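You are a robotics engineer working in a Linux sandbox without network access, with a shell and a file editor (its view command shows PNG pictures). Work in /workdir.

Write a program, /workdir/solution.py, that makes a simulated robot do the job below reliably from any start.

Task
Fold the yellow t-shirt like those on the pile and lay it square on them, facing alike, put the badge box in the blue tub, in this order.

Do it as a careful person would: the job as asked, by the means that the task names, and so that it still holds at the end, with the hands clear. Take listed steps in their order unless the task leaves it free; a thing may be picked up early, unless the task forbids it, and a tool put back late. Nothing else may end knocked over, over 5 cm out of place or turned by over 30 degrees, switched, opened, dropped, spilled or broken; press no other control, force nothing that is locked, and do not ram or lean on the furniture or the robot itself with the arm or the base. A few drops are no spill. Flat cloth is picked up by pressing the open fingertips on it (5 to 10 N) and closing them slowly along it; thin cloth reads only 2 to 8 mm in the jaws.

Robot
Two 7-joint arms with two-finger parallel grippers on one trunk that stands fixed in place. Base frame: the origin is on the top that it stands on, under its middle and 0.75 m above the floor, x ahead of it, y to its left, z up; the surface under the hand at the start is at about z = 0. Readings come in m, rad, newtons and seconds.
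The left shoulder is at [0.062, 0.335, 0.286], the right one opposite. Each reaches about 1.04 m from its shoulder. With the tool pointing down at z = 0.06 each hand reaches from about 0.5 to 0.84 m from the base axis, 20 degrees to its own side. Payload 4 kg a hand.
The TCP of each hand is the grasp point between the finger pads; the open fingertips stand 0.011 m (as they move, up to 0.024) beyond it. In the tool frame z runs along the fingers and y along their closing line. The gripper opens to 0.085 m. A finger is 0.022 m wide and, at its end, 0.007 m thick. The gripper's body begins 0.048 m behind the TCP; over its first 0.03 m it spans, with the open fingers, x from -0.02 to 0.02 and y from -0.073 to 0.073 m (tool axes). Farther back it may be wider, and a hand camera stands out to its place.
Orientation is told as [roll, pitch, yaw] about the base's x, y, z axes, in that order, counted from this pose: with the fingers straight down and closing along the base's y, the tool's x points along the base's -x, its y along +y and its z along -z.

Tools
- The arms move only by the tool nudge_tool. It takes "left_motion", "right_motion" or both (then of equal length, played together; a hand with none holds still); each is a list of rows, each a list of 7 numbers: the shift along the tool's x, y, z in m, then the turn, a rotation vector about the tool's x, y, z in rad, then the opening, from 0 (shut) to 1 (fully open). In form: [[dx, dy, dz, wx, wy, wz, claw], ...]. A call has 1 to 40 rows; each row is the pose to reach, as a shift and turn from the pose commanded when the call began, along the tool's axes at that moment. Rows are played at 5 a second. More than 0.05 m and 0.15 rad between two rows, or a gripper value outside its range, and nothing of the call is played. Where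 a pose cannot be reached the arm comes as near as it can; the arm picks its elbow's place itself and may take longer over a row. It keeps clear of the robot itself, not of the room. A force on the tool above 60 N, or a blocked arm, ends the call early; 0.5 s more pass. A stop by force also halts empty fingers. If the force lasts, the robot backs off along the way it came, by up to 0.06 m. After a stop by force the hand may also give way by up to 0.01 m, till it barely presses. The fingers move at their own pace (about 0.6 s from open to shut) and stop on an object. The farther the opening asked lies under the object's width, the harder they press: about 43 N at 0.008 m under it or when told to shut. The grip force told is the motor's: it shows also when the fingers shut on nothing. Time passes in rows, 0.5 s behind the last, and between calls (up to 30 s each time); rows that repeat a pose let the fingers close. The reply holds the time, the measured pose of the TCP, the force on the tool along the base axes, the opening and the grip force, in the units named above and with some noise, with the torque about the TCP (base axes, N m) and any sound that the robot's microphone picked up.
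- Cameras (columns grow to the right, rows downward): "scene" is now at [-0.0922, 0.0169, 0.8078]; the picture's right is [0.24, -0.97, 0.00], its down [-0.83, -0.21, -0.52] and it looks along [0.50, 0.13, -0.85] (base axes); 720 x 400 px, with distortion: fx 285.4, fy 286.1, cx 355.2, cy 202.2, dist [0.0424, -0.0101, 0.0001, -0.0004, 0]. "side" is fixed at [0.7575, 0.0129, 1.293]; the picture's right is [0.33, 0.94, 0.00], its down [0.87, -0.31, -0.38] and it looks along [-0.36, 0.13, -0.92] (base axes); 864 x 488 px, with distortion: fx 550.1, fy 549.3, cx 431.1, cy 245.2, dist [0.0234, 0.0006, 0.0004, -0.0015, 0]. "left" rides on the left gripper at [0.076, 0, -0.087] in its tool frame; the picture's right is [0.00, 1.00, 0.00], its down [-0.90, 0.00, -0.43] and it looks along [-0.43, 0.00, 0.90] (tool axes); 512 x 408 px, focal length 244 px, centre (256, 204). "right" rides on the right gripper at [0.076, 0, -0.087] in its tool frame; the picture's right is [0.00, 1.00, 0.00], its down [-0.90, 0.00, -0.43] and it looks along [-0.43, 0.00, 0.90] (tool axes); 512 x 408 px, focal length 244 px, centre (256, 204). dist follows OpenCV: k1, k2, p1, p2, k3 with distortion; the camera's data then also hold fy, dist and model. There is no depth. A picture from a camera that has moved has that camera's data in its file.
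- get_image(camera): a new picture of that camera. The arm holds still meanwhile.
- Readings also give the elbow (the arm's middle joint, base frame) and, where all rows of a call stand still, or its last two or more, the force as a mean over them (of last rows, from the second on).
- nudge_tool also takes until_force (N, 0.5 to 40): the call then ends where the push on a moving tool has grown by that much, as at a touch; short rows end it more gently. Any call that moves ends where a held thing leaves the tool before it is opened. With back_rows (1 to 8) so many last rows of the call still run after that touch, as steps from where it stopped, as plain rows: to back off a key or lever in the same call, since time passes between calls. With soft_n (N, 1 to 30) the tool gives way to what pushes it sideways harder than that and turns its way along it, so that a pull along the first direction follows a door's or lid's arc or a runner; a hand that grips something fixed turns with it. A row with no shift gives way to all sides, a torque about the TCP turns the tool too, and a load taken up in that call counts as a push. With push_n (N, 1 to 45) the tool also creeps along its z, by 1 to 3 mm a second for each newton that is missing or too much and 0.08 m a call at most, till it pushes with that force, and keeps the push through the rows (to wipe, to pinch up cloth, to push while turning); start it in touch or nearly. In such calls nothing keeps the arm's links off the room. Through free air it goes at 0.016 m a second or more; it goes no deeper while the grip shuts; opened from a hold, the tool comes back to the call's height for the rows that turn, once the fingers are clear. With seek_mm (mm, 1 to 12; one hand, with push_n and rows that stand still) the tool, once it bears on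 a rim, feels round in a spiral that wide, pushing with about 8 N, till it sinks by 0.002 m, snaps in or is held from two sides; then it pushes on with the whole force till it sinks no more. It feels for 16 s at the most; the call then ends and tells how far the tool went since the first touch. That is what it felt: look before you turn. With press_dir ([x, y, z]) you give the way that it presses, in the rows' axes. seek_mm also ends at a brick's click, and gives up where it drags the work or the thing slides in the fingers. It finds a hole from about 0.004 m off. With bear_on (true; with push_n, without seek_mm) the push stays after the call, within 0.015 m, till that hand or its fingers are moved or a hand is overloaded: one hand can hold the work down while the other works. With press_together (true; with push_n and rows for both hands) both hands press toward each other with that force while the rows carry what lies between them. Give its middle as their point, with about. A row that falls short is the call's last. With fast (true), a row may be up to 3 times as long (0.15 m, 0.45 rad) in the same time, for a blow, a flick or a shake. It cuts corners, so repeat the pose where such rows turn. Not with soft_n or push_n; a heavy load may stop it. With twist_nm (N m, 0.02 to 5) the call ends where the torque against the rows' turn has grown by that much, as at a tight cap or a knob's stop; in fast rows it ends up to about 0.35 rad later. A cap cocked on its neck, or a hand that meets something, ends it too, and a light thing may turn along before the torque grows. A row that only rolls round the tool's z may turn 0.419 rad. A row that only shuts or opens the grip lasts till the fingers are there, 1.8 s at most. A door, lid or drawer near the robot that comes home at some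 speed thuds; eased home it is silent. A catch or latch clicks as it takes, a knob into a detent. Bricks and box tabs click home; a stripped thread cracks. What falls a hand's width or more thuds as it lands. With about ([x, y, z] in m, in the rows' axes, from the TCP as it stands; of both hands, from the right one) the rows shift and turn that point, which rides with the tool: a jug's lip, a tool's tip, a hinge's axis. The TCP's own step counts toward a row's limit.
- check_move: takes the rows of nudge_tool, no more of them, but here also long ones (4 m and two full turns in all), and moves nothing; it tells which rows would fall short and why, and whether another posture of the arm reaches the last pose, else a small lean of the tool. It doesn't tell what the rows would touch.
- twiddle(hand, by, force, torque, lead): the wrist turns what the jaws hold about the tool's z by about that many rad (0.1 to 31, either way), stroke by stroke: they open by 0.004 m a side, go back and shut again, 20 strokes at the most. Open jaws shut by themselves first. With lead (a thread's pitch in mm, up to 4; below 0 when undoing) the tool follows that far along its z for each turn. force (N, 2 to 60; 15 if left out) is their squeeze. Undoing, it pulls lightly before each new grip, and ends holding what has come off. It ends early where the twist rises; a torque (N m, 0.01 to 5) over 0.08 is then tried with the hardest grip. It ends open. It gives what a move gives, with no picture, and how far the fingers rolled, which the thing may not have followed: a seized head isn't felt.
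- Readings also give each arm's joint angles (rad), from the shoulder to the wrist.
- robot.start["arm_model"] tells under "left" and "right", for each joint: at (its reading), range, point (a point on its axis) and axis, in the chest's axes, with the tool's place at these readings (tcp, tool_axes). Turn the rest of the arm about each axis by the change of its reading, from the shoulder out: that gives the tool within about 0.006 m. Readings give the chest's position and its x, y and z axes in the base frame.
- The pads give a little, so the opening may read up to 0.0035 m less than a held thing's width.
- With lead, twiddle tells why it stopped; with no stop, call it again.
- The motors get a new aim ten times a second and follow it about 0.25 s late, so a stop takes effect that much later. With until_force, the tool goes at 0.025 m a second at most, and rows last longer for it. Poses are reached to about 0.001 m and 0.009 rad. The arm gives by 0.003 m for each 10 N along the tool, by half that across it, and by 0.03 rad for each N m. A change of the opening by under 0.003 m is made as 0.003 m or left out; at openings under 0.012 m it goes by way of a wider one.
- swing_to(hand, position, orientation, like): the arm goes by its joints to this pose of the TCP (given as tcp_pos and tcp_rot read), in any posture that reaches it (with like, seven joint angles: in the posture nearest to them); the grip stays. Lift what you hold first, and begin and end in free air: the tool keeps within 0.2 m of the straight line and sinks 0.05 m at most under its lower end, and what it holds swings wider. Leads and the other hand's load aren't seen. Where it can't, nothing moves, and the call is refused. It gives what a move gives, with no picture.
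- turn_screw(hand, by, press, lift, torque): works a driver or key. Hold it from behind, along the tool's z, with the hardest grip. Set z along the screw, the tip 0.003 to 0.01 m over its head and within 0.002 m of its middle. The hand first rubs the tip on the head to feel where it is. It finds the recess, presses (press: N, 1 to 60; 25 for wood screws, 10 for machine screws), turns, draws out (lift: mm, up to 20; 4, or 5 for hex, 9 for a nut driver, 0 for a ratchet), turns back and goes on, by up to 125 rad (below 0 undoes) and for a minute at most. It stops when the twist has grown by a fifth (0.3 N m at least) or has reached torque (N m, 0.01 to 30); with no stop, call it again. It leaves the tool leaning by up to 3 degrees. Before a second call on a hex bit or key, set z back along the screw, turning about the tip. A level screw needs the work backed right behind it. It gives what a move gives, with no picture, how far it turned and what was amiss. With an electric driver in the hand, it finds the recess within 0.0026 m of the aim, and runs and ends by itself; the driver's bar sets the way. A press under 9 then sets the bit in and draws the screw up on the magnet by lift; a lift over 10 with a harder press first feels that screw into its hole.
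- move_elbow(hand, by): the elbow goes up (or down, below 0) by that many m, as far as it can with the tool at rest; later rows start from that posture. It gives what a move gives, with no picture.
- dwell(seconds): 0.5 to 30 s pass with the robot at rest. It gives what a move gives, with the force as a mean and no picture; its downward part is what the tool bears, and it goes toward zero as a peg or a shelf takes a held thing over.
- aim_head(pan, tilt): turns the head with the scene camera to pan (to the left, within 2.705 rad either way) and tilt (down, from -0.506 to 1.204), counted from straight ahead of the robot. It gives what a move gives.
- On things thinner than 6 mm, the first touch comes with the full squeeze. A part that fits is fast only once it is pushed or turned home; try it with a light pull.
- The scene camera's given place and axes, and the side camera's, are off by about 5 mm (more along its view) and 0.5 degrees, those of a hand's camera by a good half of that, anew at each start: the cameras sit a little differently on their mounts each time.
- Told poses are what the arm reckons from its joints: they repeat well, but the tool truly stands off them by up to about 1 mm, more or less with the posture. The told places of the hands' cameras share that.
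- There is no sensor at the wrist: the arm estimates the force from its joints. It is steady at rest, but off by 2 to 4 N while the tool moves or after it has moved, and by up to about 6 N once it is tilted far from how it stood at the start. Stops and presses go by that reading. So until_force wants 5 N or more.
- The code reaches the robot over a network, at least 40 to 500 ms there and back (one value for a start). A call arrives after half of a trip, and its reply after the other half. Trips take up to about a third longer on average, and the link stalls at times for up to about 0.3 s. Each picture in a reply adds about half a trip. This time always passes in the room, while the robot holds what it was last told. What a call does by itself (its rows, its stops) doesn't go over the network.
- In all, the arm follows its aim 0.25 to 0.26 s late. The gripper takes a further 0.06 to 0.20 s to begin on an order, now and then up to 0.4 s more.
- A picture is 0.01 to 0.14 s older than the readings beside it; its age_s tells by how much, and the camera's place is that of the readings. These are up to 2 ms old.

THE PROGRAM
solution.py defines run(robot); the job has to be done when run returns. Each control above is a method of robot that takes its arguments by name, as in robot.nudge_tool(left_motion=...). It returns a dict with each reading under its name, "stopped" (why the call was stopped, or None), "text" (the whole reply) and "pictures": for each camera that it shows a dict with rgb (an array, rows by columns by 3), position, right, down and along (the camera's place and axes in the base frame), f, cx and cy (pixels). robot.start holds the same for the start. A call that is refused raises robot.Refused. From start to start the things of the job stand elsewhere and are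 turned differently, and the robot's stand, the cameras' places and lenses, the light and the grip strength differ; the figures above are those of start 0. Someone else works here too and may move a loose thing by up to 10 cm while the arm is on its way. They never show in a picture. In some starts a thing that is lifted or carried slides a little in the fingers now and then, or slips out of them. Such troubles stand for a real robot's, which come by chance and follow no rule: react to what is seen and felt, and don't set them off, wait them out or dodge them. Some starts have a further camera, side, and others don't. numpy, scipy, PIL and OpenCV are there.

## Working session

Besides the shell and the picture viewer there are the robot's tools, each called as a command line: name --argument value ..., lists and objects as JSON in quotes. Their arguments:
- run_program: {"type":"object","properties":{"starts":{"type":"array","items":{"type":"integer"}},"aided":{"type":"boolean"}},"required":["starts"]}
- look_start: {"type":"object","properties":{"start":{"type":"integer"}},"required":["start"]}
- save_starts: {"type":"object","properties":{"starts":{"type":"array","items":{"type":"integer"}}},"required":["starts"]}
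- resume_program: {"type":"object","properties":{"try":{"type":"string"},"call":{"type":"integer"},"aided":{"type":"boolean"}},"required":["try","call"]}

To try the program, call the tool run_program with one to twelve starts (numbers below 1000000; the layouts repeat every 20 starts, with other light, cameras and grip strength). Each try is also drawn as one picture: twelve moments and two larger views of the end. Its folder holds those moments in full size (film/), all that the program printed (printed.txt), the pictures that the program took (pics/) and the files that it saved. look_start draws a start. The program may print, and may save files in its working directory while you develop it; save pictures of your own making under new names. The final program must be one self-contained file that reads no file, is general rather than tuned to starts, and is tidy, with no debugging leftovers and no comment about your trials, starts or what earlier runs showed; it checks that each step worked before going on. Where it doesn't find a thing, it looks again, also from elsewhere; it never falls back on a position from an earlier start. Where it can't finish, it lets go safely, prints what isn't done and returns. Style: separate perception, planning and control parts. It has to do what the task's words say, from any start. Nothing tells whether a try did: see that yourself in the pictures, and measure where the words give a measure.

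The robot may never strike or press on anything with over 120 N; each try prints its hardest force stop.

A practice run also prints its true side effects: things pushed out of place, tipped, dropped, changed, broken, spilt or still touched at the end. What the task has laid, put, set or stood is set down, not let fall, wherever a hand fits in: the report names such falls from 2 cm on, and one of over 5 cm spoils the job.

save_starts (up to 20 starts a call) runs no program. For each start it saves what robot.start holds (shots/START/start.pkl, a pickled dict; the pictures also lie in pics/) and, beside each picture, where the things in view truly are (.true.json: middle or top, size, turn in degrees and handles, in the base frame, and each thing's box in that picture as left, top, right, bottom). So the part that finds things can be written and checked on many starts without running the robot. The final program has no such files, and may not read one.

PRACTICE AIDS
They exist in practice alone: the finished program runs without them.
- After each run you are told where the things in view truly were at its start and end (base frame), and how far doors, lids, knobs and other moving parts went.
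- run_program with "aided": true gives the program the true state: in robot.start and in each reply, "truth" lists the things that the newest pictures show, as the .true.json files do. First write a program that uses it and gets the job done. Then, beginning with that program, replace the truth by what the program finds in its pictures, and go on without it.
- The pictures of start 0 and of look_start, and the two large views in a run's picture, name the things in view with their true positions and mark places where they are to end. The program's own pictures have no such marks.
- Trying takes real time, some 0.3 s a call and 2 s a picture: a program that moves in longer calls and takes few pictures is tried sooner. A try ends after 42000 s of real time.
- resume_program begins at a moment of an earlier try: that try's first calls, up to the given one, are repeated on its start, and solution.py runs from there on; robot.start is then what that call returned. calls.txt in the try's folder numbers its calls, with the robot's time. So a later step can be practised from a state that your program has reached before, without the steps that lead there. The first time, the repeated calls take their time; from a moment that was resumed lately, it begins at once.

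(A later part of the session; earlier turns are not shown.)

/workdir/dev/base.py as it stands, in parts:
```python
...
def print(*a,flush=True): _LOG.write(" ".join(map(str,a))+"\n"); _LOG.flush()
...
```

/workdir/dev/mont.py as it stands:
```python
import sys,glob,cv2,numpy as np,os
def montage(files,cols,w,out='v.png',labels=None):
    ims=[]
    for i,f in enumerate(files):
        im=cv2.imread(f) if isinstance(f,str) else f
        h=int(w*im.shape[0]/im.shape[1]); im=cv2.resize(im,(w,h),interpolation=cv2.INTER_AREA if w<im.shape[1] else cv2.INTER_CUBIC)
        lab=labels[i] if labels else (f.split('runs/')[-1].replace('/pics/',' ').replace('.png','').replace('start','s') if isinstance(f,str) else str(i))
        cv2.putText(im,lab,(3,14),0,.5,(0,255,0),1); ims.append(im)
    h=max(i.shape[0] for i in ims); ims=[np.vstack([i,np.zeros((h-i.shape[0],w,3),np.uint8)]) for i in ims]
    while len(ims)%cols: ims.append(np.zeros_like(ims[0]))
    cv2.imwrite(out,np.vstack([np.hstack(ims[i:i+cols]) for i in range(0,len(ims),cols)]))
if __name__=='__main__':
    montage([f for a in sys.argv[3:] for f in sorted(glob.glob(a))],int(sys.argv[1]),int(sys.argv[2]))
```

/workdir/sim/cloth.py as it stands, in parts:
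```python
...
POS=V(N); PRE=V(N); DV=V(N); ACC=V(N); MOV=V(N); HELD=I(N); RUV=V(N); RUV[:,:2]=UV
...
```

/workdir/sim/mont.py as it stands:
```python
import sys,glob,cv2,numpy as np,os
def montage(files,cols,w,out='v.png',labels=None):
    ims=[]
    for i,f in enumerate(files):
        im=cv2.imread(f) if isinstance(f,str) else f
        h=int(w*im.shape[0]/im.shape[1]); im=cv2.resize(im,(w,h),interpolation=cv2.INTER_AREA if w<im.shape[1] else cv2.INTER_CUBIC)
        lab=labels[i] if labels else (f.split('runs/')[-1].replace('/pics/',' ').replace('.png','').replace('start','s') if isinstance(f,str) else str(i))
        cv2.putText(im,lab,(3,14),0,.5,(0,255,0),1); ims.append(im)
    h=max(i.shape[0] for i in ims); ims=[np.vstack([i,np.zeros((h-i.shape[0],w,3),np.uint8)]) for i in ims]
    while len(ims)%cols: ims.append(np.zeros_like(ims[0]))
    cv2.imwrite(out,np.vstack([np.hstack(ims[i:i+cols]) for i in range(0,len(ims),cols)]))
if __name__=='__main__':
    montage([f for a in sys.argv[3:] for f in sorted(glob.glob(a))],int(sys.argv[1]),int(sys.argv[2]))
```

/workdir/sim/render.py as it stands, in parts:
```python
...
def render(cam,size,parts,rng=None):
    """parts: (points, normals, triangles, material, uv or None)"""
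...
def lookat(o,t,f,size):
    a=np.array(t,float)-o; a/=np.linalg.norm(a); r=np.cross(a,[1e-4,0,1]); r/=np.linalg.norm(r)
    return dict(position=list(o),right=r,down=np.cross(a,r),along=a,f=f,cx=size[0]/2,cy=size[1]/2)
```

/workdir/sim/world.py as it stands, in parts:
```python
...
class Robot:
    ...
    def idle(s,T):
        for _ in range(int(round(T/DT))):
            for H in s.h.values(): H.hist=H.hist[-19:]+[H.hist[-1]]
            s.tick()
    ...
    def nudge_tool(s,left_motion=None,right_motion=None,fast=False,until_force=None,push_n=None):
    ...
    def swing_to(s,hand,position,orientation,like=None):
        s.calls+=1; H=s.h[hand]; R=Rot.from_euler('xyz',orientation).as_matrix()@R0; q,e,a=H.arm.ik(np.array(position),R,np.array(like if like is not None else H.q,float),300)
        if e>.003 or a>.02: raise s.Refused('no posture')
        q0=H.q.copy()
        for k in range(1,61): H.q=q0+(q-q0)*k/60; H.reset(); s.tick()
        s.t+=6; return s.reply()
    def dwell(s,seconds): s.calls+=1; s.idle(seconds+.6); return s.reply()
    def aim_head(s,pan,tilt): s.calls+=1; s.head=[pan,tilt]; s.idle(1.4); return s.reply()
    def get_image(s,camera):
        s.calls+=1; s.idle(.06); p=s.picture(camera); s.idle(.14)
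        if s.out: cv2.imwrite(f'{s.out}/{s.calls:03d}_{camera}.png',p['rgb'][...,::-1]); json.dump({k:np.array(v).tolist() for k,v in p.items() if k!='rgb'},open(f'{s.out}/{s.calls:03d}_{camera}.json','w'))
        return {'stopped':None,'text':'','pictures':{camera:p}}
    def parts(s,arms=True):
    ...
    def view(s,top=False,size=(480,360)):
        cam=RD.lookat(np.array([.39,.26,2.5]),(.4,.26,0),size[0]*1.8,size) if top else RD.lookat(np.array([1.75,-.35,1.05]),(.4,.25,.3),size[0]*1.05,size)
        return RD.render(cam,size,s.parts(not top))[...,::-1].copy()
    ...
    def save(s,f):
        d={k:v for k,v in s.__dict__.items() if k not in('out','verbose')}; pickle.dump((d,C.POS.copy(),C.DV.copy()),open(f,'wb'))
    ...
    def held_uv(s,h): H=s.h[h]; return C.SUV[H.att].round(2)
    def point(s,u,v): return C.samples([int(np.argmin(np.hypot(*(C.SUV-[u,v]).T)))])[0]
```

View /workdir/sim/v.png

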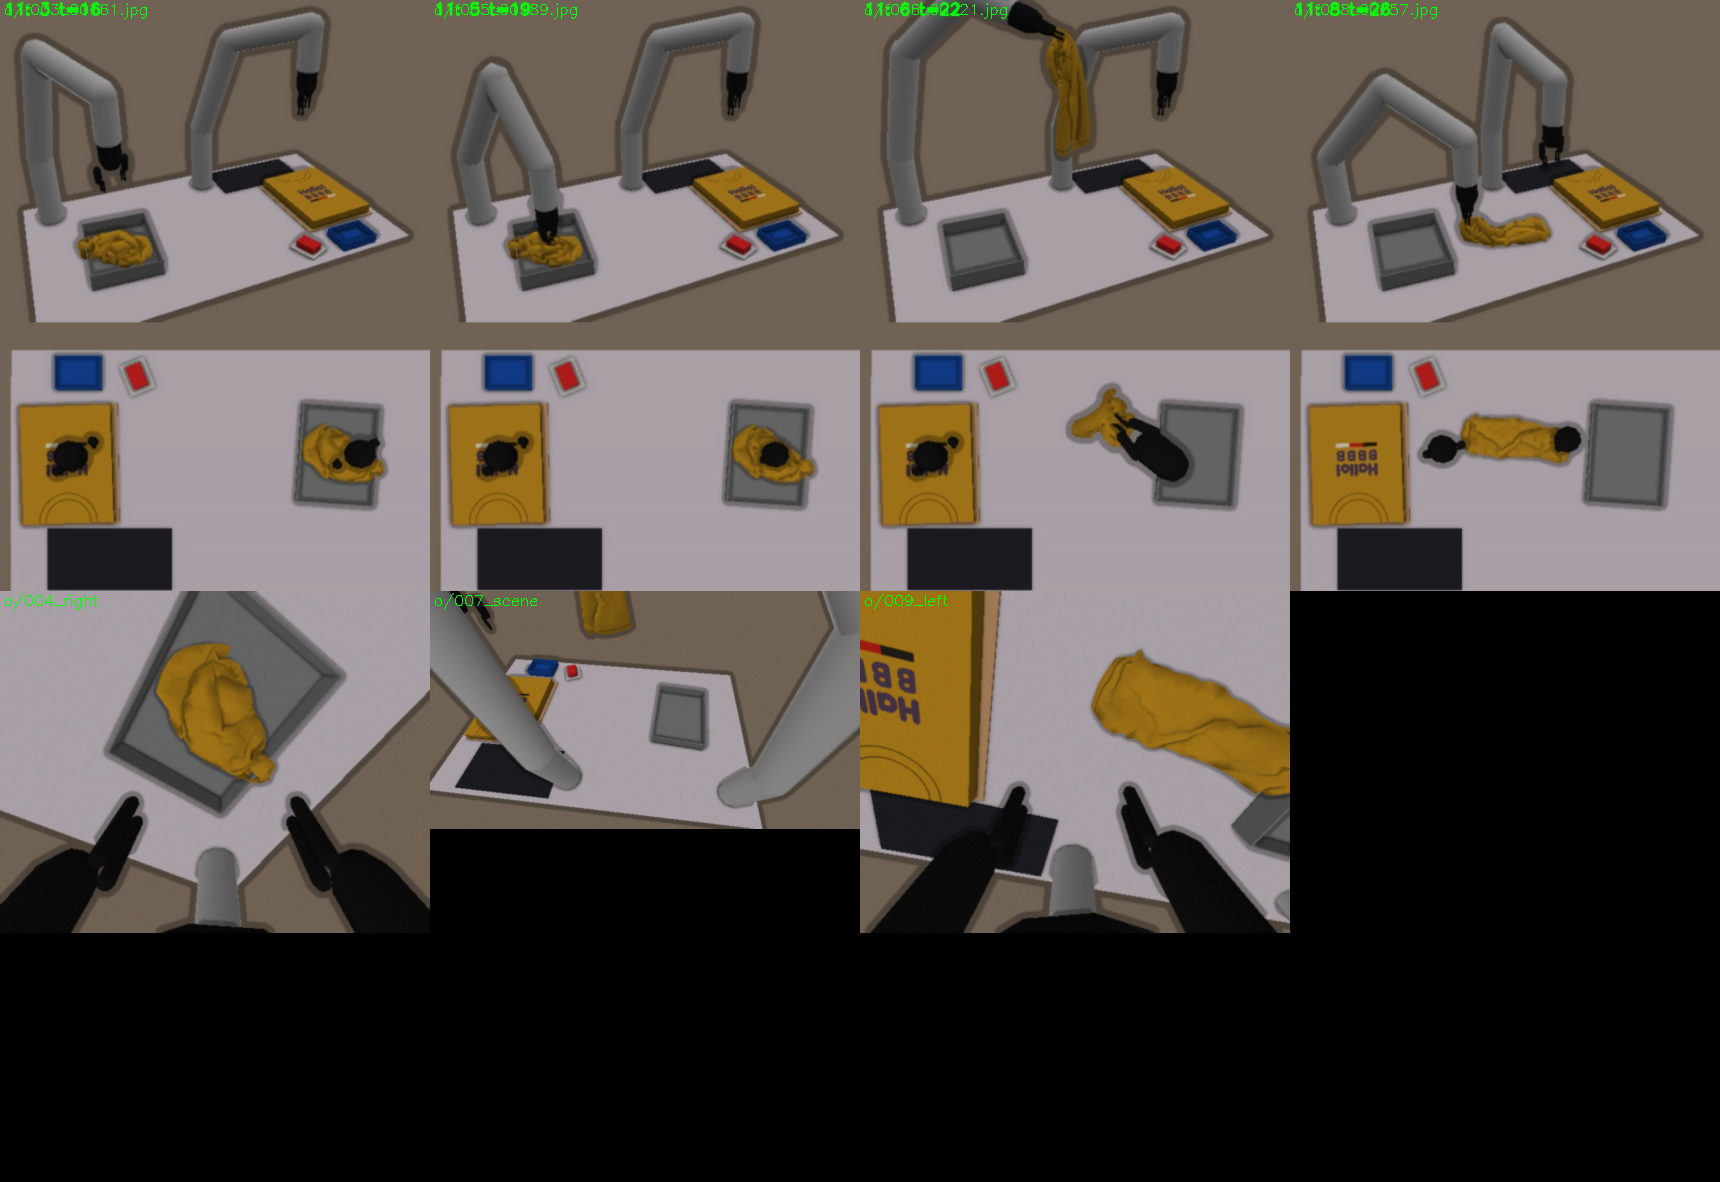

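```bash
mkdir -p /workdir/src; cd /workdir/src; cat > a_head.py <<'E'
import numpy as np
import cv2
from scipy.optimize import least_squares
from scipy.spatial.transform import Rotation

# ---------------------------------------------------------------- the robot's build

HANDS = ('left', 'right')
OTHER = {'left': 'right', 'right': 'left'}
SIDE = {'left': 1, 'right': -1}
SHOULDER = {h: np.array([0.06, 0.33 * SIDE[h], 0.286]) for h in HANDS}
FINGERS_DOWN = np.diag([-1.0, 1.0, -1.0])
FULL_OPENING = 0.085
TIP = 0.024                 # shut fingertips beyond the TCP
WRIST_TO_TIP = 0.334
WRIST_RANGE = (0.30, 0.705)  # comfortable distances from shoulder to wrist
ROW_TIME = 0.2
UP = np.array([0.0, 0.0, 1.0])


class Trouble(Exception):
    """A step did not work out."""


def unit(v):
    return np.asarray(v, float) / (np.linalg.norm(v) + 1e-12)


def heading(v):
    """Direction of a vector in the table's plane, in degrees."""
    return float(np.degrees(np.arctan2(v[1], v[0])))


def direction(degrees):
    return np.array([np.cos(np.radians(degrees)), np.sin(np.radians(degrees))])


def wrap(angle, period=360.0):
    return (angle + period / 2) % period - period / 2


def tool_axes(azimuth, dip, roll):
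    """Tool axes (columns) for fingers that point to an azimuth and dip below level, in degrees.

    With no roll the jaws close along a level line and the camera is on top or on the far side.
    """
    a, d = np.radians([azimuth, dip])
    z = np.array([np.cos(d) * np.cos(a), np.cos(d) * np.sin(a), -np.sin(d)])
    x = np.array([np.sin(d) * np.cos(a), np.sin(d) * np.sin(a), np.cos(d)])
    return np.stack([x, np.cross(z, x), z], 1) @ Rotation.from_rotvec([0, 0, np.radians(roll)]).as_matrix()


def tip_shortfall(gap):
    """How far the fingertips stand back from their shut place at this gap."""
    return TIP - float(np.interp(gap, [0.013, 0.029, 0.042, 0.059, 0.072, 0.085],
                                 [0.024, 0.0236, 0.022, 0.019, 0.0157, 0.011]))


def steepest_dip(hand, point, azimuth):
    """The dip nearest to upright at which the wrist is within comfortable reach."""
    dips = np.arange(-35.0, 121.0)
    d = np.radians(dips)
    fingers = np.c_[np.outer(np.cos(d), direction(azimuth)), -np.sin(d)]
    reach = np.linalg.norm(np.asarray(point) - WRIST_TO_TIP * fingers - SHOULDER[hand], axis=1)
    excess = np.maximum(np.maximum(reach - WRIST_RANGE[1], WRIST_RANGE[0] - reach), 0)
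    return float(dips[np.argmin(excess * 1e5 + abs(dips - 90))])


def pose(hand, point, gap=0.0, azimuth=None, dip=None, roll=0.0):
    """A waypoint: place of the shut fingertips, azimuth, dip, roll and the gap between the jaws."""
    if azimuth is None:
        azimuth = heading(np.asarray(point) - SHOULDER[hand])
    if dip is None:
        dip = steepest_dip(hand, point, azimuth)
    return np.array([*point, azimuth, dip, roll, gap], float)


E
cat > c_control.py <<'E'
# ---------------------------------------------------------------- control

class Rig:
    """Both arms and the head, driven through waypoints in the base frame."""

    def __init__(self, robot):
        self.robot = robot
        self.state = robot.start
        self.now = {}
        for hand in HANDS:
            self.now[hand] = np.array([0, 0, 0, 0, 90, 180, self.gap(hand)], float)
            self._take_measured(hand)

    def gap(self, hand):
        return min(float(self.state[hand + '_width']), FULL_OPENING)

    def force(self, hand):
        return np.array(self.state[hand + '_force'], float)

    def tip(self, hand):
        return self.now[hand][:3].copy()

    def _measured(self, hand):
        axes = Rotation.from_euler('xyz', self.state[hand + '_tcp_rot']).as_matrix() @ FINGERS_DOWN
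        return np.array(self.state[hand + '_tcp_pos']) + TIP * axes[:, 2], axes

    def _take_measured(self, hand):
        tip, axes = self._measured(hand)
        guess = self.now[hand][3:6].copy()

        def misfit(angles):
            return np.r_[Rotation.from_matrix(axes.T @ tool_axes(*angles)).as_rotvec(), 1e-4 * (angles - guess)]

        self.now[hand][:6] = np.r_[tip, least_squares(misfit, guess).x]

    def shifted(self, hand, by=(0, 0, 0), gap=None):
        """The hand's present waypoint, moved or with another gap."""
        waypoint = self.now[hand].copy()
        waypoint[:3] += by
        if gap is not None:
            waypoint[6] = gap
        return waypoint

    def swing(self, hand, waypoint):
        """Go to a waypoint by the joints, into the posture with the elbow up and the camera outward."""
        axes = tool_axes(*waypoint[3:6])
        turn = np.radians(heading(waypoint[:3] - SHOULDER[hand]))
        self.state = self.robot.swing_to(
            hand=hand, position=(waypoint[:3] - TIP * axes[:, 2]).tolist(),
            orientation=Rotation.from_matrix(axes @ FINGERS_DOWN).as_euler('xyz').tolist(),
            like=[float(-SIDE[hand] * turn), 0.3, 0.0, 1.5, 0.0, 1.3, 0.0])
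        self.now[hand][:6] = waypoint[:6]
        self._take_measured(hand)

    def _tracks(self, legs, speed):
        """One waypoint a row for each hand that the legs name."""
        last = {h: self.now[h] for h in HANDS if any(h in leg for leg in legs)}
        tracks = {h: [] for h in last}
        for leg in legs:
            ease = leg.get('ease', False)
            goals = {h: leg.get(h, last[h]) for h in last}
            need = max(max(np.linalg.norm((goals[h] - last[h])[:3]) / (leg.get('speed', speed) * ROW_TIME),
                           np.abs(goals[h] - last[h])[3:6].sum() / 18.0) for h in last)
            rows = max(leg.get('rows', 1), int(np.ceil(need * (1.4 if ease else 1) - 1e-6)))
            share = np.arange(1, rows + 1) / rows
            if ease:
                share = share * share * (3 - 2 * share)
            for h in last:
                tracks[h] += list(last[h] + np.outer(share, goals[h] - last[h]))
            last = goals
        return tracks

    def _rows(self, hand, track):
        """Rows for nudge_tool, and whether they are too long for plain rows."""
        axes = np.array([tool_axes(*w[3:6]) for w in [self.now[hand], *track]])
        tcps = np.array([w[:3] for w in [self.now[hand], *track]]) - TIP * axes[:, :, 2]
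        turns = Rotation.from_matrix(axes[0].T @ axes)
        long_rows = (np.linalg.norm(np.diff(tcps, axis=0), axis=1).max() > 0.049
                     or (turns[:-1].inv() * turns[1:]).magnitude().max() > 0.145)
        claws = np.clip([w[6] / FULL_OPENING for w in track], 0, 1)
        return np.c_[(tcps[1:] - tcps[0]) @ axes[0], turns.as_rotvec()[1:], claws].tolist(), bool(long_rows)

    def move(self, *legs, speed=0.4, **options):
        """Play legs one after another; tell whether the hands arrived.

        A leg maps hands to waypoints and may set its own 'speed', least 'rows' and 'ease'.
        """
        tracks = self._tracks(legs, speed)
        count = len(next(iter(tracks.values())))
        for first in range(0, count, 40):
            arguments = dict(options)
            for hand, track in tracks.items():
                arguments[hand + '_motion'], long_rows = self._rows(hand, track[first:first + 40])
                if long_rows:
                    arguments['fast'] = True
            self.state = self.robot.nudge_tool(**arguments)
            arrived = not self.state['stopped']
            for hand, track in tracks.items():
                self.now[hand] = track[first:first + 40][-1].copy()
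                tip, axes = self._measured(hand)
                off = np.linalg.norm(tip - self.tip(hand))
                askew = Rotation.from_matrix(axes.T @ tool_axes(*self.now[hand][3:6])).magnitude()
                arrived = arrived and off < 0.015 and askew < 0.08
                unloaded = np.linalg.norm(self.force(hand)) < 4
                if not arrived or options or (unloaded and off > 0.003):
                    self._take_measured(hand)
            if not arrived:
                return False
        return True

    def wait(self, seconds):
        self.state = self.robot.dwell(seconds=seconds)

    def look(self, camera):
        return View(self.robot.get_image(camera=camera)['pictures'][camera])

    def aim(self, point):
        """Turn the head toward a point."""
        offset = np.asarray(point, float) - [-0.16, 0.0, 0.875]
        pan = float(np.arctan2(offset[1], offset[0]))
        tilt = float(np.clip(np.arctan2(-offset[2], np.hypot(*offset[:2])), -0.5, 1.2))
        self.state = self.robot.aim_head(pan=pan, tilt=tilt)


E
cd ../sim; cat > lab.py <<'E'
import os,sys,time,shutil,glob
os.environ['OMP_NUM_THREADS']=os.environ['OPENBLAS_NUM_THREADS']='1'
from world import *
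cv2.setNumThreads(1)
import mont
np.set_printoptions(precision=3,suppress=True,linewidth=200)
for _f in('a_head','c_control'): exec(compile(open(f'/workdir/src/{_f}.py').read(),_f,'exec'))
def fresh(n=0,**par):
    r=Robot(n,**par); r.th['basket'].c[1]=-.38; g=Rig(r)
    for h in HANDS: g.swing(h,pose(h,(.42,.3*SIDE[h],.3)))
    return r,g
def flat(r,xc,y0,up):
    C.POS[:,0]=xc+(-1 if up else 1)*C.UV[:,0]; C.POS[:,1]=y0+C.UV[:,1]; C.POS[:,2]=.001; C.DV[:]=0; r.quiet=0
def pinch(g,spots,gap=.05,z=0):
    """spots: hand -> (xy of the middle between the fingers, closing heading)"""
    az={}
    for h,(c,line) in spots.items():
        a=heading(np.r_[c,0]-SHOULDER[h]); az[h]=a+wrap(line+90-a,180)
    P=lambda dz,w:{h:pose(h,(*c,z+dz-tip_shortfall(w)),w,az[h],steepest_dip(h,(*c,.03),az[h])) for h,(c,_) in spots.items()}
    g.move(P(.07,gap),{**P(-.001,gap),'speed':.15},{**P(-.001,gap),'rows':2},P(-.001,gap*.6),P(-.001,gap*.3),P(-.001,0)); return az
def show(ims,cols,w=420): mont.montage(ims,cols,w,labels=['']*len(ims))
def both(r,t=''):
    im=np.vstack([r.view(),r.view(True)[30:330]]); cv2.putText(im,t,(4,16),0,.6,(0,255,0),2); return im
def top(r,c=(.4,.15),span=.9,t=''):
    cam=RD.lookat(np.array([c[0]-.001,c[1],3.]),(*c,0),480*3/span,(480,400)); im=RD.render(cam,(480,400),r.parts(False)[:-14])[...,::-1].copy(); cv2.putText(im,t,(4,16),0,.6,(0,255,0),2); return im
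def front(r,c=(.5,.15,.4),t=''):
    cam=RD.lookat(np.array([c[0]-2.,c[1],c[2]+.3]),c,480*2/1.0,(480,400)); im=RD.render(cam,(480,400),r.parts(False))[...,::-1].copy(); cv2.putText(im,t,(4,16),0,.6,(0,255,0),2); return im
E
cat > x1.py <<'E'
from lab import *
ims=[]
for lb,su in((.012,.367),(.012,.28),(.02,.367),(.02,.28)):
    r,g=fresh(0,lb=lb); xc,y0=.35,-.22; flat(r,xc,y0,True)
    sv=.174-(.367-su)*.717
    hem=np.array([xc+.228-.018,y0+.675-.022]); slv=np.array([xc+su-.025,y0+sv+(.005 if su>.3 else .0)])
    pinch(g,{'left':(hem,45),'right':(slv,0)})
    print(r.held_uv('left').mean(0),r.held_uv('right').mean(0))
    du=su-.228; yl,yr=hem[1],slv[1]
    W=lambda x,z,k=1:{'left':pose('left',(x,yl,z)),'right':pose('right',(x+du*(1-k),yr,z+du*k))}
    g.move(W(.55,.15,.3),{**W(.55,.65),'ease':True}); g.wait(1); ims.append(front(r,t=f'{lb} {su}'))
    g.move({**W(.73,.60),'ease':True}); g.wait(.5)
    g.move(W(.2,.09),speed=.2); ims.append(top(r))
    g.move({'left':pose('left',(.27,yl,.02)),'right':pose('right',(.27+du,yr,.03))},speed=.15)
    g.move({h:g.shifted(h,gap=.05) for h in HANDS},{h:g.shifted(h,(0,0,.1),.05) for h in HANDS}); ims.append(top(r))
show(ims,3,480)
E
time python3 x1.py
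```

```text
[-0.209  0.654] [-0.342  0.174]
[-0.209  0.654] [-0.25   0.113]
[-0.209  0.654] [-0.341  0.174]
[-0.209  0.654] [-0.25   0.113]
real	0m19.230s
user	0m18.878s
sys	0m0.184s
```

View /workdir/sim/v.png

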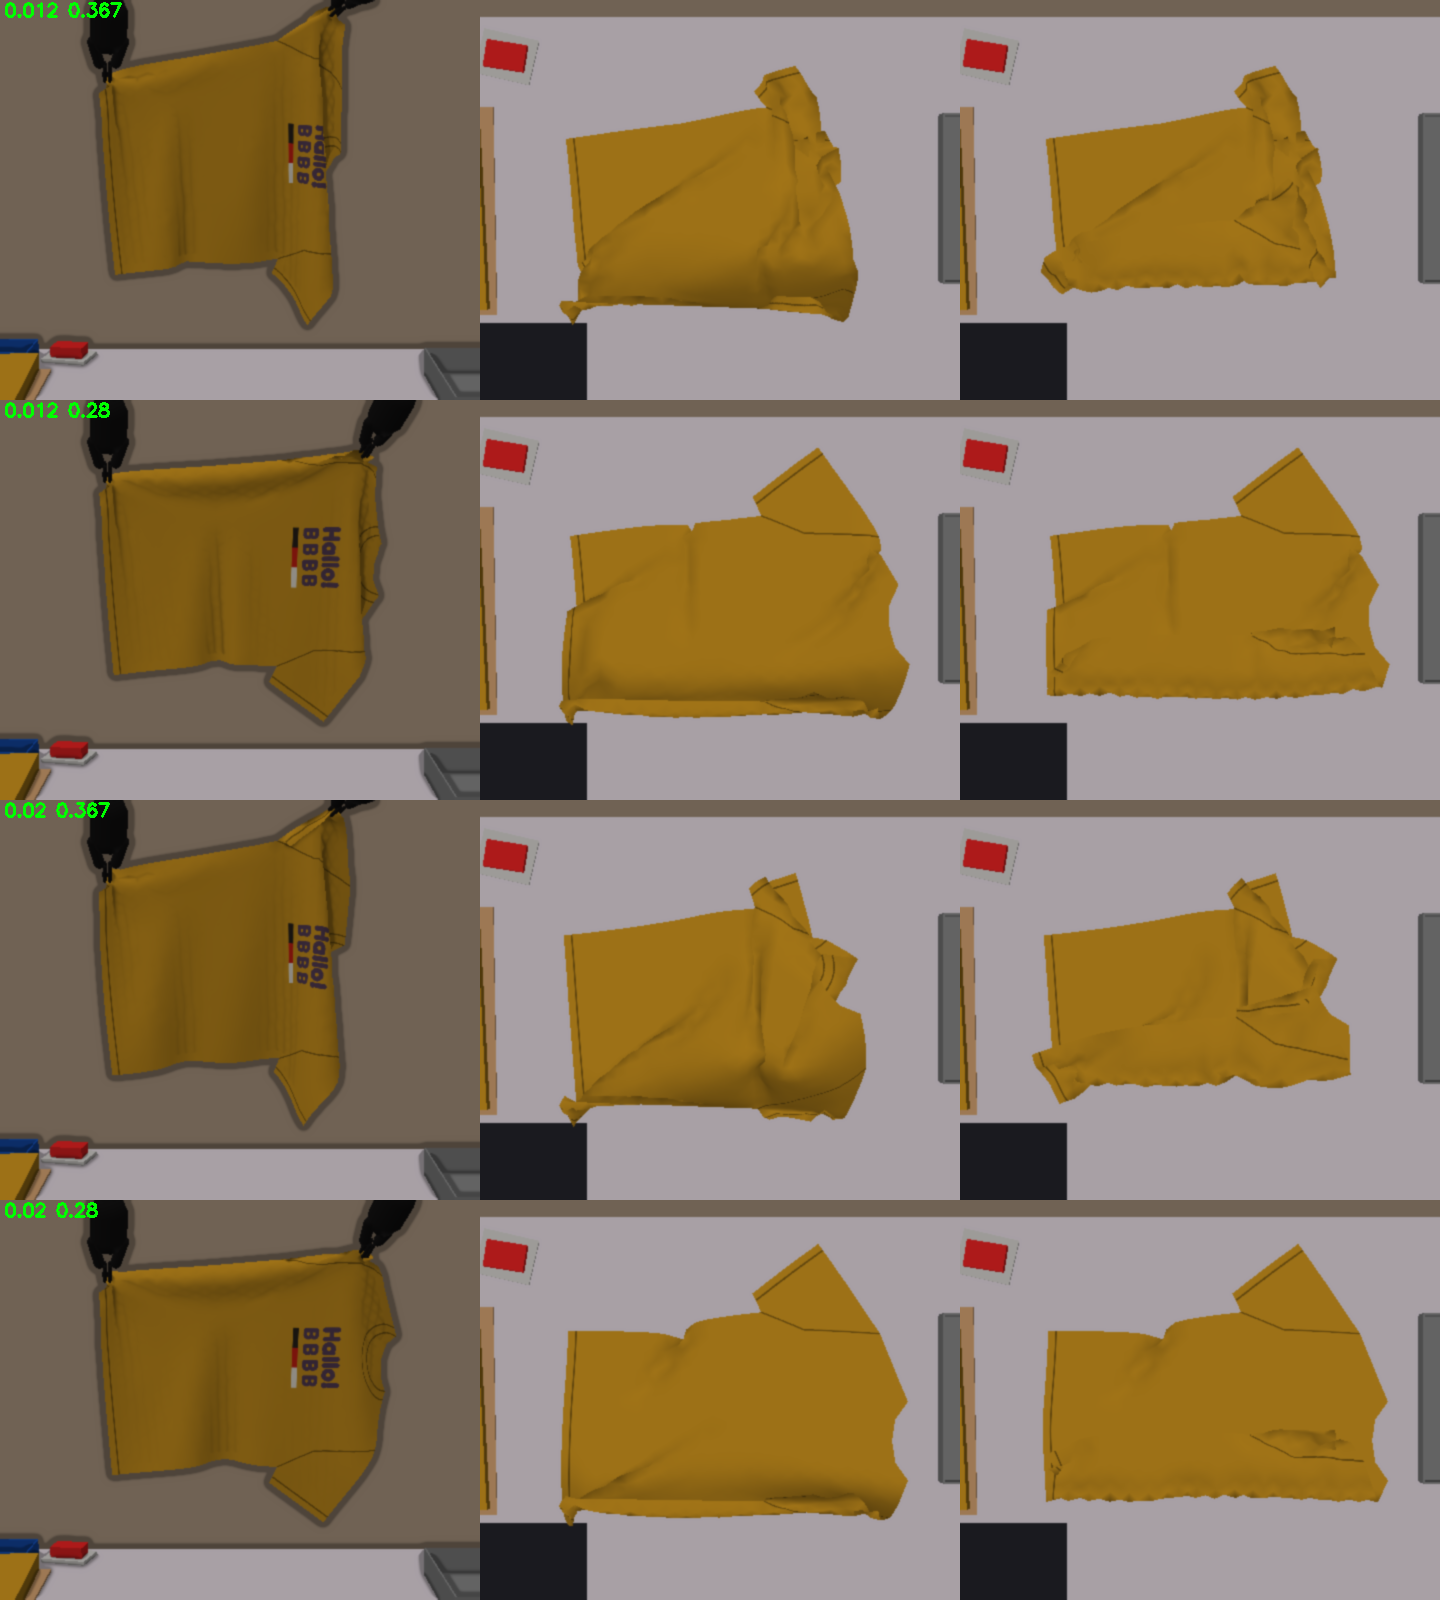

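```bash
cd /workdir/sim; cat >> lab.py <<'E'
def outline(res=.002):
    P=C.POS[:,:2]; o=P.min(0)-.02; m=np.zeros((np.ptp(P,axis=0)[::-1]/res+21).astype(int),np.uint8)
    for t in C.TRI: cv2.fillConvexPoly(m,np.rint((P[t]-o)/res).astype(np.int32),1)
    return m,o,res
def edges(ax):
    """low and high edge along axis ax at five stations along the other axis"""
    m,o,res=outline(); m=m if ax==0 else m.T; k=np.where(m.any(1))[0]; E=[]
    for f in(.07,.28,.5,.72,.93): i=np.where(m[int(k[0]+f*(k[-1]-k[0]))])[0]; E.append((o[ax]+i[0]*res,o[ax]+i[-1]*res))
    return np.array(E).T
E
cat > x2.py <<'E'
from lab import *
ims=[]
for lb in map(float,sys.argv[1:]):
    r,g=fresh(0,lb=lb); xc,y0=.33,-.22; flat(r,xc,y0,True)
    hem=np.array([xc+.143,y0+.675-.016]); sho=np.array([xc+.143,y0+.03+.02])
    pinch(g,{'left':(hem,0),'right':(sho,0)})
    print(r.held_uv('left').mean(0),r.held_uv('right').mean(0))
    yl,yr=hem[1]+.002,sho[1]-.002; x0=.24
    W=lambda x,z,az=None:{h:pose(h,(x,y,z),azimuth=az and -az*SIDE[h]) for h,y in(('left',yl),('right',yr))}
    g.move(W(.46,.15,90),{**W(x0+.224,.52),'ease':True}); g.wait(1); ims.append(front(r,t=f'{lb}'))
    w=.286-.025
    g.move(W(x0-.01,w,60),speed=.2); ims.append(top(r))
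    g.move(W(x0+.14,w-.12,80),W(x0+w,.02,90),W(x0+w+.005,.008,90),speed=.2)
    g.move({h:g.shifted(h,gap=.04) for h in HANDS},{h:g.shifted(h,(0,0,.1),.04) for h in HANDS}); ims.append(top(r))
    E=edges(0); print(lb,E,E[1]-E[0]); r.save(f'/tmp/strip{lb}.pkl')
    xm=E[:,0].mean(); ys=r.point(.12,.025)[1]
    az=pinch(g,{'left':((xm-.12,ys+.02),90),'right':((xm+.12,ys+.02),90)}); print(r.held_uv('left'),r.held_uv('right'))
    def T(c,z,th,az=None): 
        d=direction(th)*.122; return {'left':pose('left',(*(c-d),z)),'right':pose('right',(*(c+d),z))}
    c=np.array([xm,ys+.02]); r.th['board'].c[1]-=.1; r.th['pile'].c[1]-=.1; yp=r.th['pile'].c[1]
    g.move(T(c+[0,.08],.15,0),T(c+[0,.3],.4,-45),T(c+[0,.55],.66,-90),T(np.array([.3,.5]),.74,-90),T(np.array([.26,yp]),.72,-90),speed=.25); g.wait(1); ims.append(both(r)[:400])
    g.move(T(np.array([.57,yp]),.045+.35,-90),speed=.2); ims.append(both(r)[:400])
    g.move(T(np.array([.39,yp]),.045+.2,-90),T(np.array([.22,yp]),.075,-90),T(np.array([.21,yp]),.06,-90),speed=.2)
    g.move({h:g.shifted(h,gap=.04) for h in HANDS},{h:g.shifted(h,(0,0,.1),.04) for h in HANDS}); ims.append(top(r,(.38,yp),.6)); print(edges(0),edges(1))
show(ims,6,330)
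E
time python3 x2.py .008 .012 .02 | cut -c1-200
```

```text
[nan nan] [-0.234  0.084]
!! [4] t=22.4 SHORT left 17 [0.463 0.441 0.531] 0.023 [-0.32  0.35 -0.1   0.69  0.04  2.01  0.04]
0.008 [[0.325 0.305 0.325 0.279 0.297]
 [0.471 0.513 0.621 0.531 0.427]] [0.146 0.208 0.296 0.252 0.13 ]
[] [[0.15 0.29]
 [0.16 0.3 ]
 [0.19 0.28]
 [0.16 0.28]
 [0.17 0.26]
 [0.18 0.28]
 [0.18 0.3 ]
 [0.19 0.27]]
!! [13] t=50.8 self 10 20 0.015
!! [14] t=51.6 self 10 20 0.012
[[0.252 0.24  0.226 0.384 0.472]
 [0.518 0.53  0.522 0.568 0.558]] [[0.409 0.389 0.407 0.399 0.515]
 [0.507 0.513 0.567 0.585 0.589]]
[nan nan] [-0.225  0.085]
!! [4] t=22.4 SHORT left 17 [0.463 0.441 0.531] 0.023 [-0.32  0.35 -0.1   0.69  0.04  2.01  0.04]
0.012 [[0.304 0.308 0.34  0.286 0.278]
 [0.446 0.514 0.616 0.536 0.402]] [0.142 0.206 0.276 0.25  0.124]
[] [[ 0.13  0.28]
 [ 0.15  0.28]
 [ 0.17  0.29]
 [ 0.17  0.27]
 [ 0.17  0.26]
 [ 0.18  0.31]
 [ 0.19  0.28]
 [ 0.19  0.29]
 [ 0.19  0.32]
 [ 0.15  0.27]
 [-0.23  0.07]
 [-0.21  0.07]
 [-0.21  0.06]
 [ 0.14  0.26]]
!! [10] t=40.7 SHORT left 19 [0.365 0.478 0.682] 0.014 [-0.01  0.03  0.51  0.6  -0.05  2.01  0.03]
!! [13] t=49.2 self 10 20 0.014
!! [14] t=50.0 self 10 20 0.011
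[[0.2   0.168 0.164 0.39  0.482]
 [0.294 0.308 0.566 0.58  0.518]] [[0.43  0.4   0.48  0.492 0.504]
 [0.554 0.56  0.564 0.608 0.588]]
[-0.17   0.678] [-0.2    0.062]
!! [4] t=22.4 SHORT left 17 [0.463 0.441 0.531] 0.023 [-0.32  0.35 -0.1   0.69  0.04  2.01  0.04]
0.02 [[0.259 0.269 0.279 0.269 0.265]
 [0.523 0.521 0.533 0.539 0.543]] [0.264 0.252 0.254 0.27  0.278]
[[0.06 0.01]
 [0.08 0.01]
 [0.11 0.01]
 [0.07 0.07]
 [0.08 0.07]
 [0.1  0.07]
 [0.12 0.07]
 [0.07 0.03]
 [0.07 0.05]
 [0.08 0.03]
 [0.08 0.05]
 [0.09 0.04]
 [0.1  0.03]
 [0.1  0.05]
 [0.11 0.03]
 [0.12 0.05]] [[-0.23  0.09]
 [-0.21  0.08]
 [-0.18  0.07]
 [-0.17  0.07]
 [-0.16  0.08]
 [-0.16  0.04]
 [-0.21  0.07]
 [-0.18  0.05]
 [-0.17  0.06]]
!! [12] t=47.2 cloth touches tub
!! [13] t=47.6 cloth touches tub
!! [13] t=50.6 self 10 20 0.015
!! [14] t=51.4 self 10 20 0.012
!! [14] t=51.6 cloth touches tub
[[0.42  0.224 0.212 0.238 0.43 ]
 [0.496 0.536 0.552 0.594 0.518]] [[0.577 0.535 0.505 0.501 0.715]
 [0.675 0.809 0.813 0.819 0.795]]/workdir/sim/x2.py:7: RuntimeWarning: Mean of empty slice.
  print(r.held_uv('left').mean(0),r.held_uv('right').mean(0))
numpy/_core/_methods.py:136: RuntimeWarning: invalid value encountered in divide
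  ret = um.true_divide(

real	0m43.735s
user	0m43.223s
sys	0m0.205s
```

View /workdir/sim/v.png

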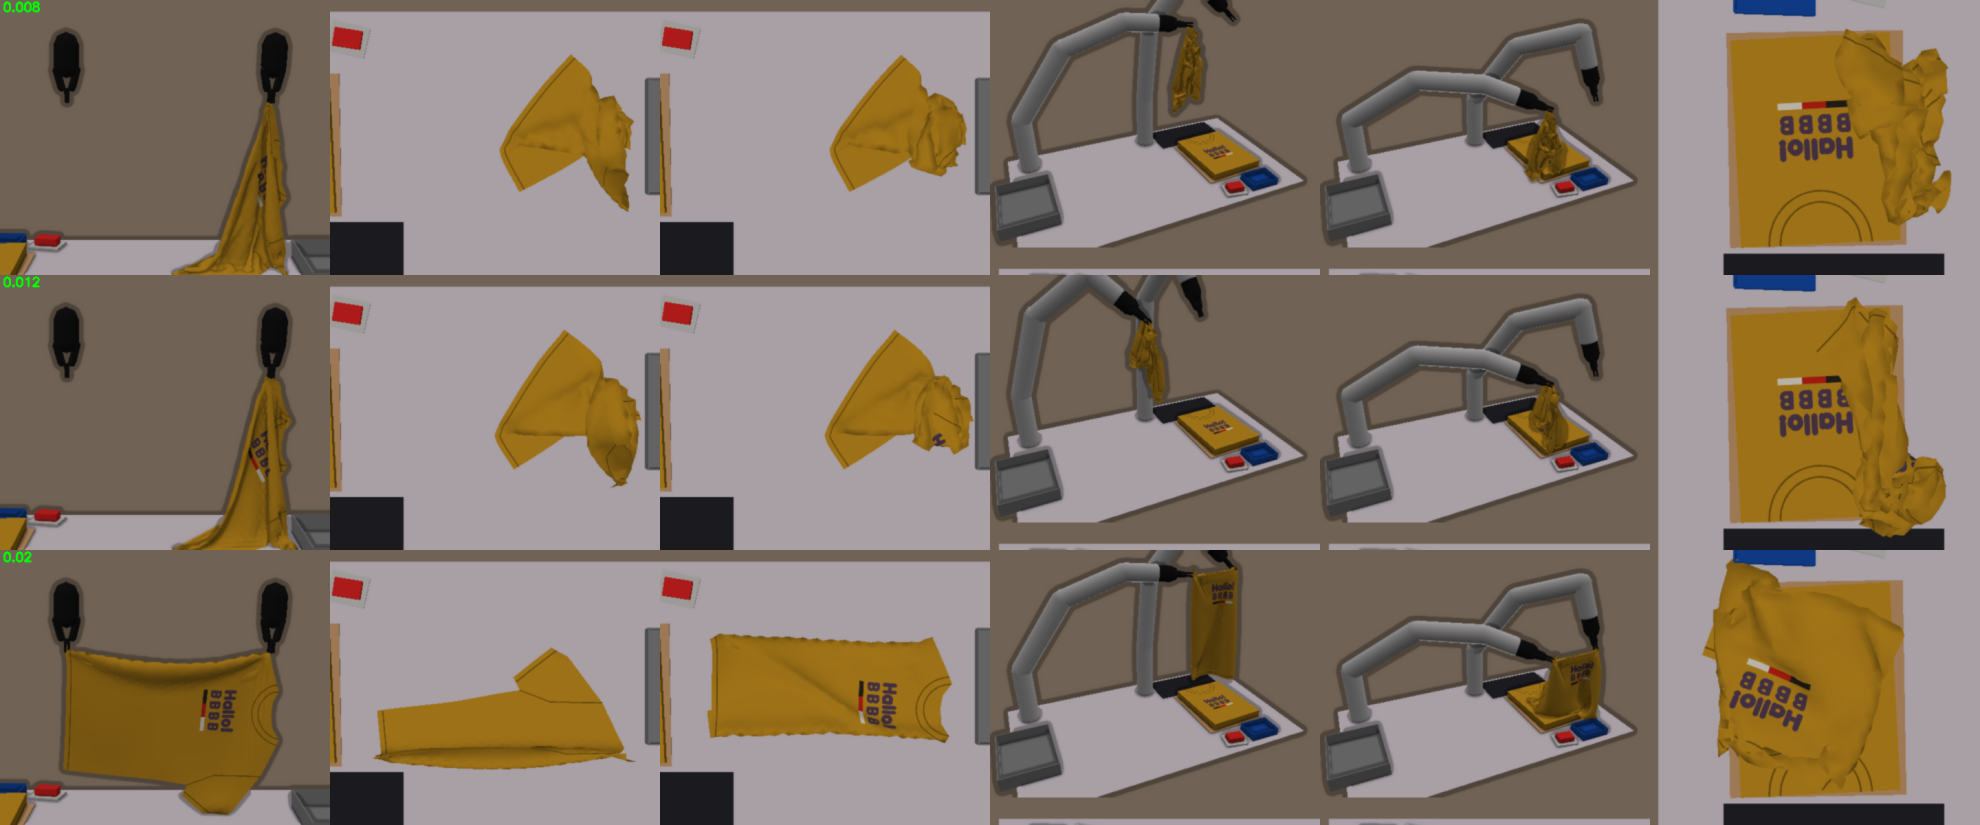

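```bash
cd /workdir/src; python3 - <<'E'
s=open('a_head.py').read()
a=s.index("def steepest_dip"); b=s.index("def pose(")
s=s[:a]+'''def steepest_dip(hand, point, azimuth):
    """The dip nearest to upright at which the wrist is within easy reach and not bent too far."""
    dips = np.arange(-35.0, 121.0)
    d = np.radians(dips)
    fingers = np.c_[np.outer(np.cos(d), direction(azimuth)), -np.sin(d)]
    wrists = np.asarray(point) - WRIST_TO_TIP * fingers - SHOULDER[hand]
    reach = np.linalg.norm(wrists, axis=1)
    outward = np.linalg.norm(wrists[:, :2], axis=1)
    at_wrist = np.arccos(np.clip((reach ** 2 + FOREARM ** 2 - UPPER_ARM ** 2) / (2 * reach * FOREARM), -1, 1))
    slope = np.arctan2(wrists[:, 2], outward) - at_wrist
    forearms = np.c_[wrists[:, :2] * (np.cos(slope) / outward)[:, None], np.sin(slope)]
    bend = np.arccos(np.clip((forearms * fingers).sum(1), -1, 1))
    excess = (np.maximum(np.maximum(reach - WRIST_RANGE[1], WRIST_RANGE[0] - reach), 0)
              + 0.2 * np.maximum(bend - WRIST_BEND, 0))
    return float(dips[np.argmin(excess * 1e5 + abs(dips - 90))])


'''+s[b:]
s=s.replace("WRIST_TO_TIP = 0.334\n","UPPER_ARM, FOREARM, WRIST_TO_TIP = 0.421, 0.314, 0.334\nWRIST_BEND = 1.8            # rad\n")
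open('a_head.py','w').write(s)
E
cd ../sim; cat > x0.py <<'E'
from lab import *
r,g=fresh(0,lb=.012); xc,y0=.33,-.22; flat(r,xc,y0,True); P0=C.POS.copy()
for i in range(6): r.quiet=0; r.idle(.02 if i<3 else .3); print(abs(C.POS-P0).max(0),C.CNT[:5],C.UV[abs(C.POS-P0).max(1).argmax()])
E
python3 x0.py
```

```text
[0.011 0.006 0.001 0.   ] [  0 863  37   6   0] [0.23  0.562]
[0.017 0.014 0.001 0.   ] [  0 867  37   6   0] [0.341 0.209]
[0.024 0.022 0.003 0.   ] [  2 870  37   6   0] [0.329 0.191]
[0.104 0.059 0.037 0.   ] [ 62 794  37   6   0] [-0.074  0.   ]
[0.104 0.062 0.036 0.   ] [ 63 788  37   6   0] [-0.074  0.   ]
[0.104 0.062 0.036 0.   ] [ 65 793  37   6   0] [-0.074  0.   ]
```

```bash
cd /workdir/sim; sed -i 's/xc,y0=.33,-.22/xc,y0=.375,-.24/; s/; print(r.held_uv(.left.),r.held_uv(.right.))//' x2.py; (python3 x2.py .008 .012 > a.txt; cp v.png v1.png) & (sleep 3; sed 's/show(ims,6,330)/mont.montage(ims,6,330,out="v2.png")/' x2.py > x2b.py; python3 x2b.py .016 .022 > b.txt); wait; cat a.txt b.txt | cut -c1-200; python3 -c "
import cv2,numpy as np
cv2.imwrite('v.png',np.vstack([cv2.imread('v1.png'),cv2.imread('v2.png')]))"
```

```text
[-0.147  0.662] [-0.146  0.051]
0.008 [[0.238 0.25  0.25  0.248 0.244]
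 [0.528 0.544 0.542 0.536 0.51 ]] [0.29  0.294 0.292 0.288 0.266]
!! [12] t=45.2 self 9 19 0.02
!! [13] t=51.2 self 10 20 0.014
!! [14] t=52.0 self 10 20 0.011
[[0.273 0.227 0.225 0.233 0.285]
 [0.351 0.519 0.525 0.551 0.553]] [[0.475 0.455 0.501 0.523 0.651]
 [0.759 0.801 0.815 0.809 0.811]]
[-0.147  0.662] [-0.146  0.051]
0.012 [[0.242 0.252 0.25  0.246 0.246]
 [0.528 0.546 0.542 0.538 0.52 ]] [0.286 0.294 0.292 0.292 0.274]
!! [12] t=45.2 self 9 19 0.02
!! [13] t=51.2 self 10 20 0.014
!! [14] t=52.0 self 10 20 0.011
[[0.263 0.219 0.201 0.209 0.361]
 [0.521 0.539 0.543 0.563 0.565]] [[0.513 0.481 0.475 0.481 0.553]
 [0.753 0.771 0.805 0.803 0.805]]
[-0.147  0.662] [-0.146  0.051]
0.016 [[0.238 0.25  0.25  0.246 0.248]
 [0.526 0.544 0.542 0.538 0.518]] [0.288 0.294 0.292 0.292 0.27 ]
!! [12] t=45.2 self 9 19 0.02
!! [13] t=51.2 self 10 20 0.014
!! [14] t=52.0 self 10 20 0.011
[[0.282 0.276 0.358 0.316 0.374]
 [0.37  0.58  0.588 0.592 0.564]] [[0.474 0.482 0.498 0.504 0.52 ]
 [0.612 0.76  0.82  0.81  0.784]]
[-0.147  0.662] [-0.146  0.051]
0.022 [[0.24  0.248 0.25  0.246 0.25 ]
 [0.526 0.544 0.542 0.54  0.52 ]] [0.286 0.296 0.292 0.294 0.27 ]
!! [12] t=45.2 self 9 19 0.02
!! [13] t=51.2 self 10 20 0.014
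!! [14] t=52.0 self 10 20 0.011
[[0.251 0.211 0.209 0.221 0.257]
 [0.529 0.531 0.529 0.567 0.567]] [[0.474 0.472 0.444 0.446 0.696]
 [0.778 0.804 0.81  0.81  0.792]]
```

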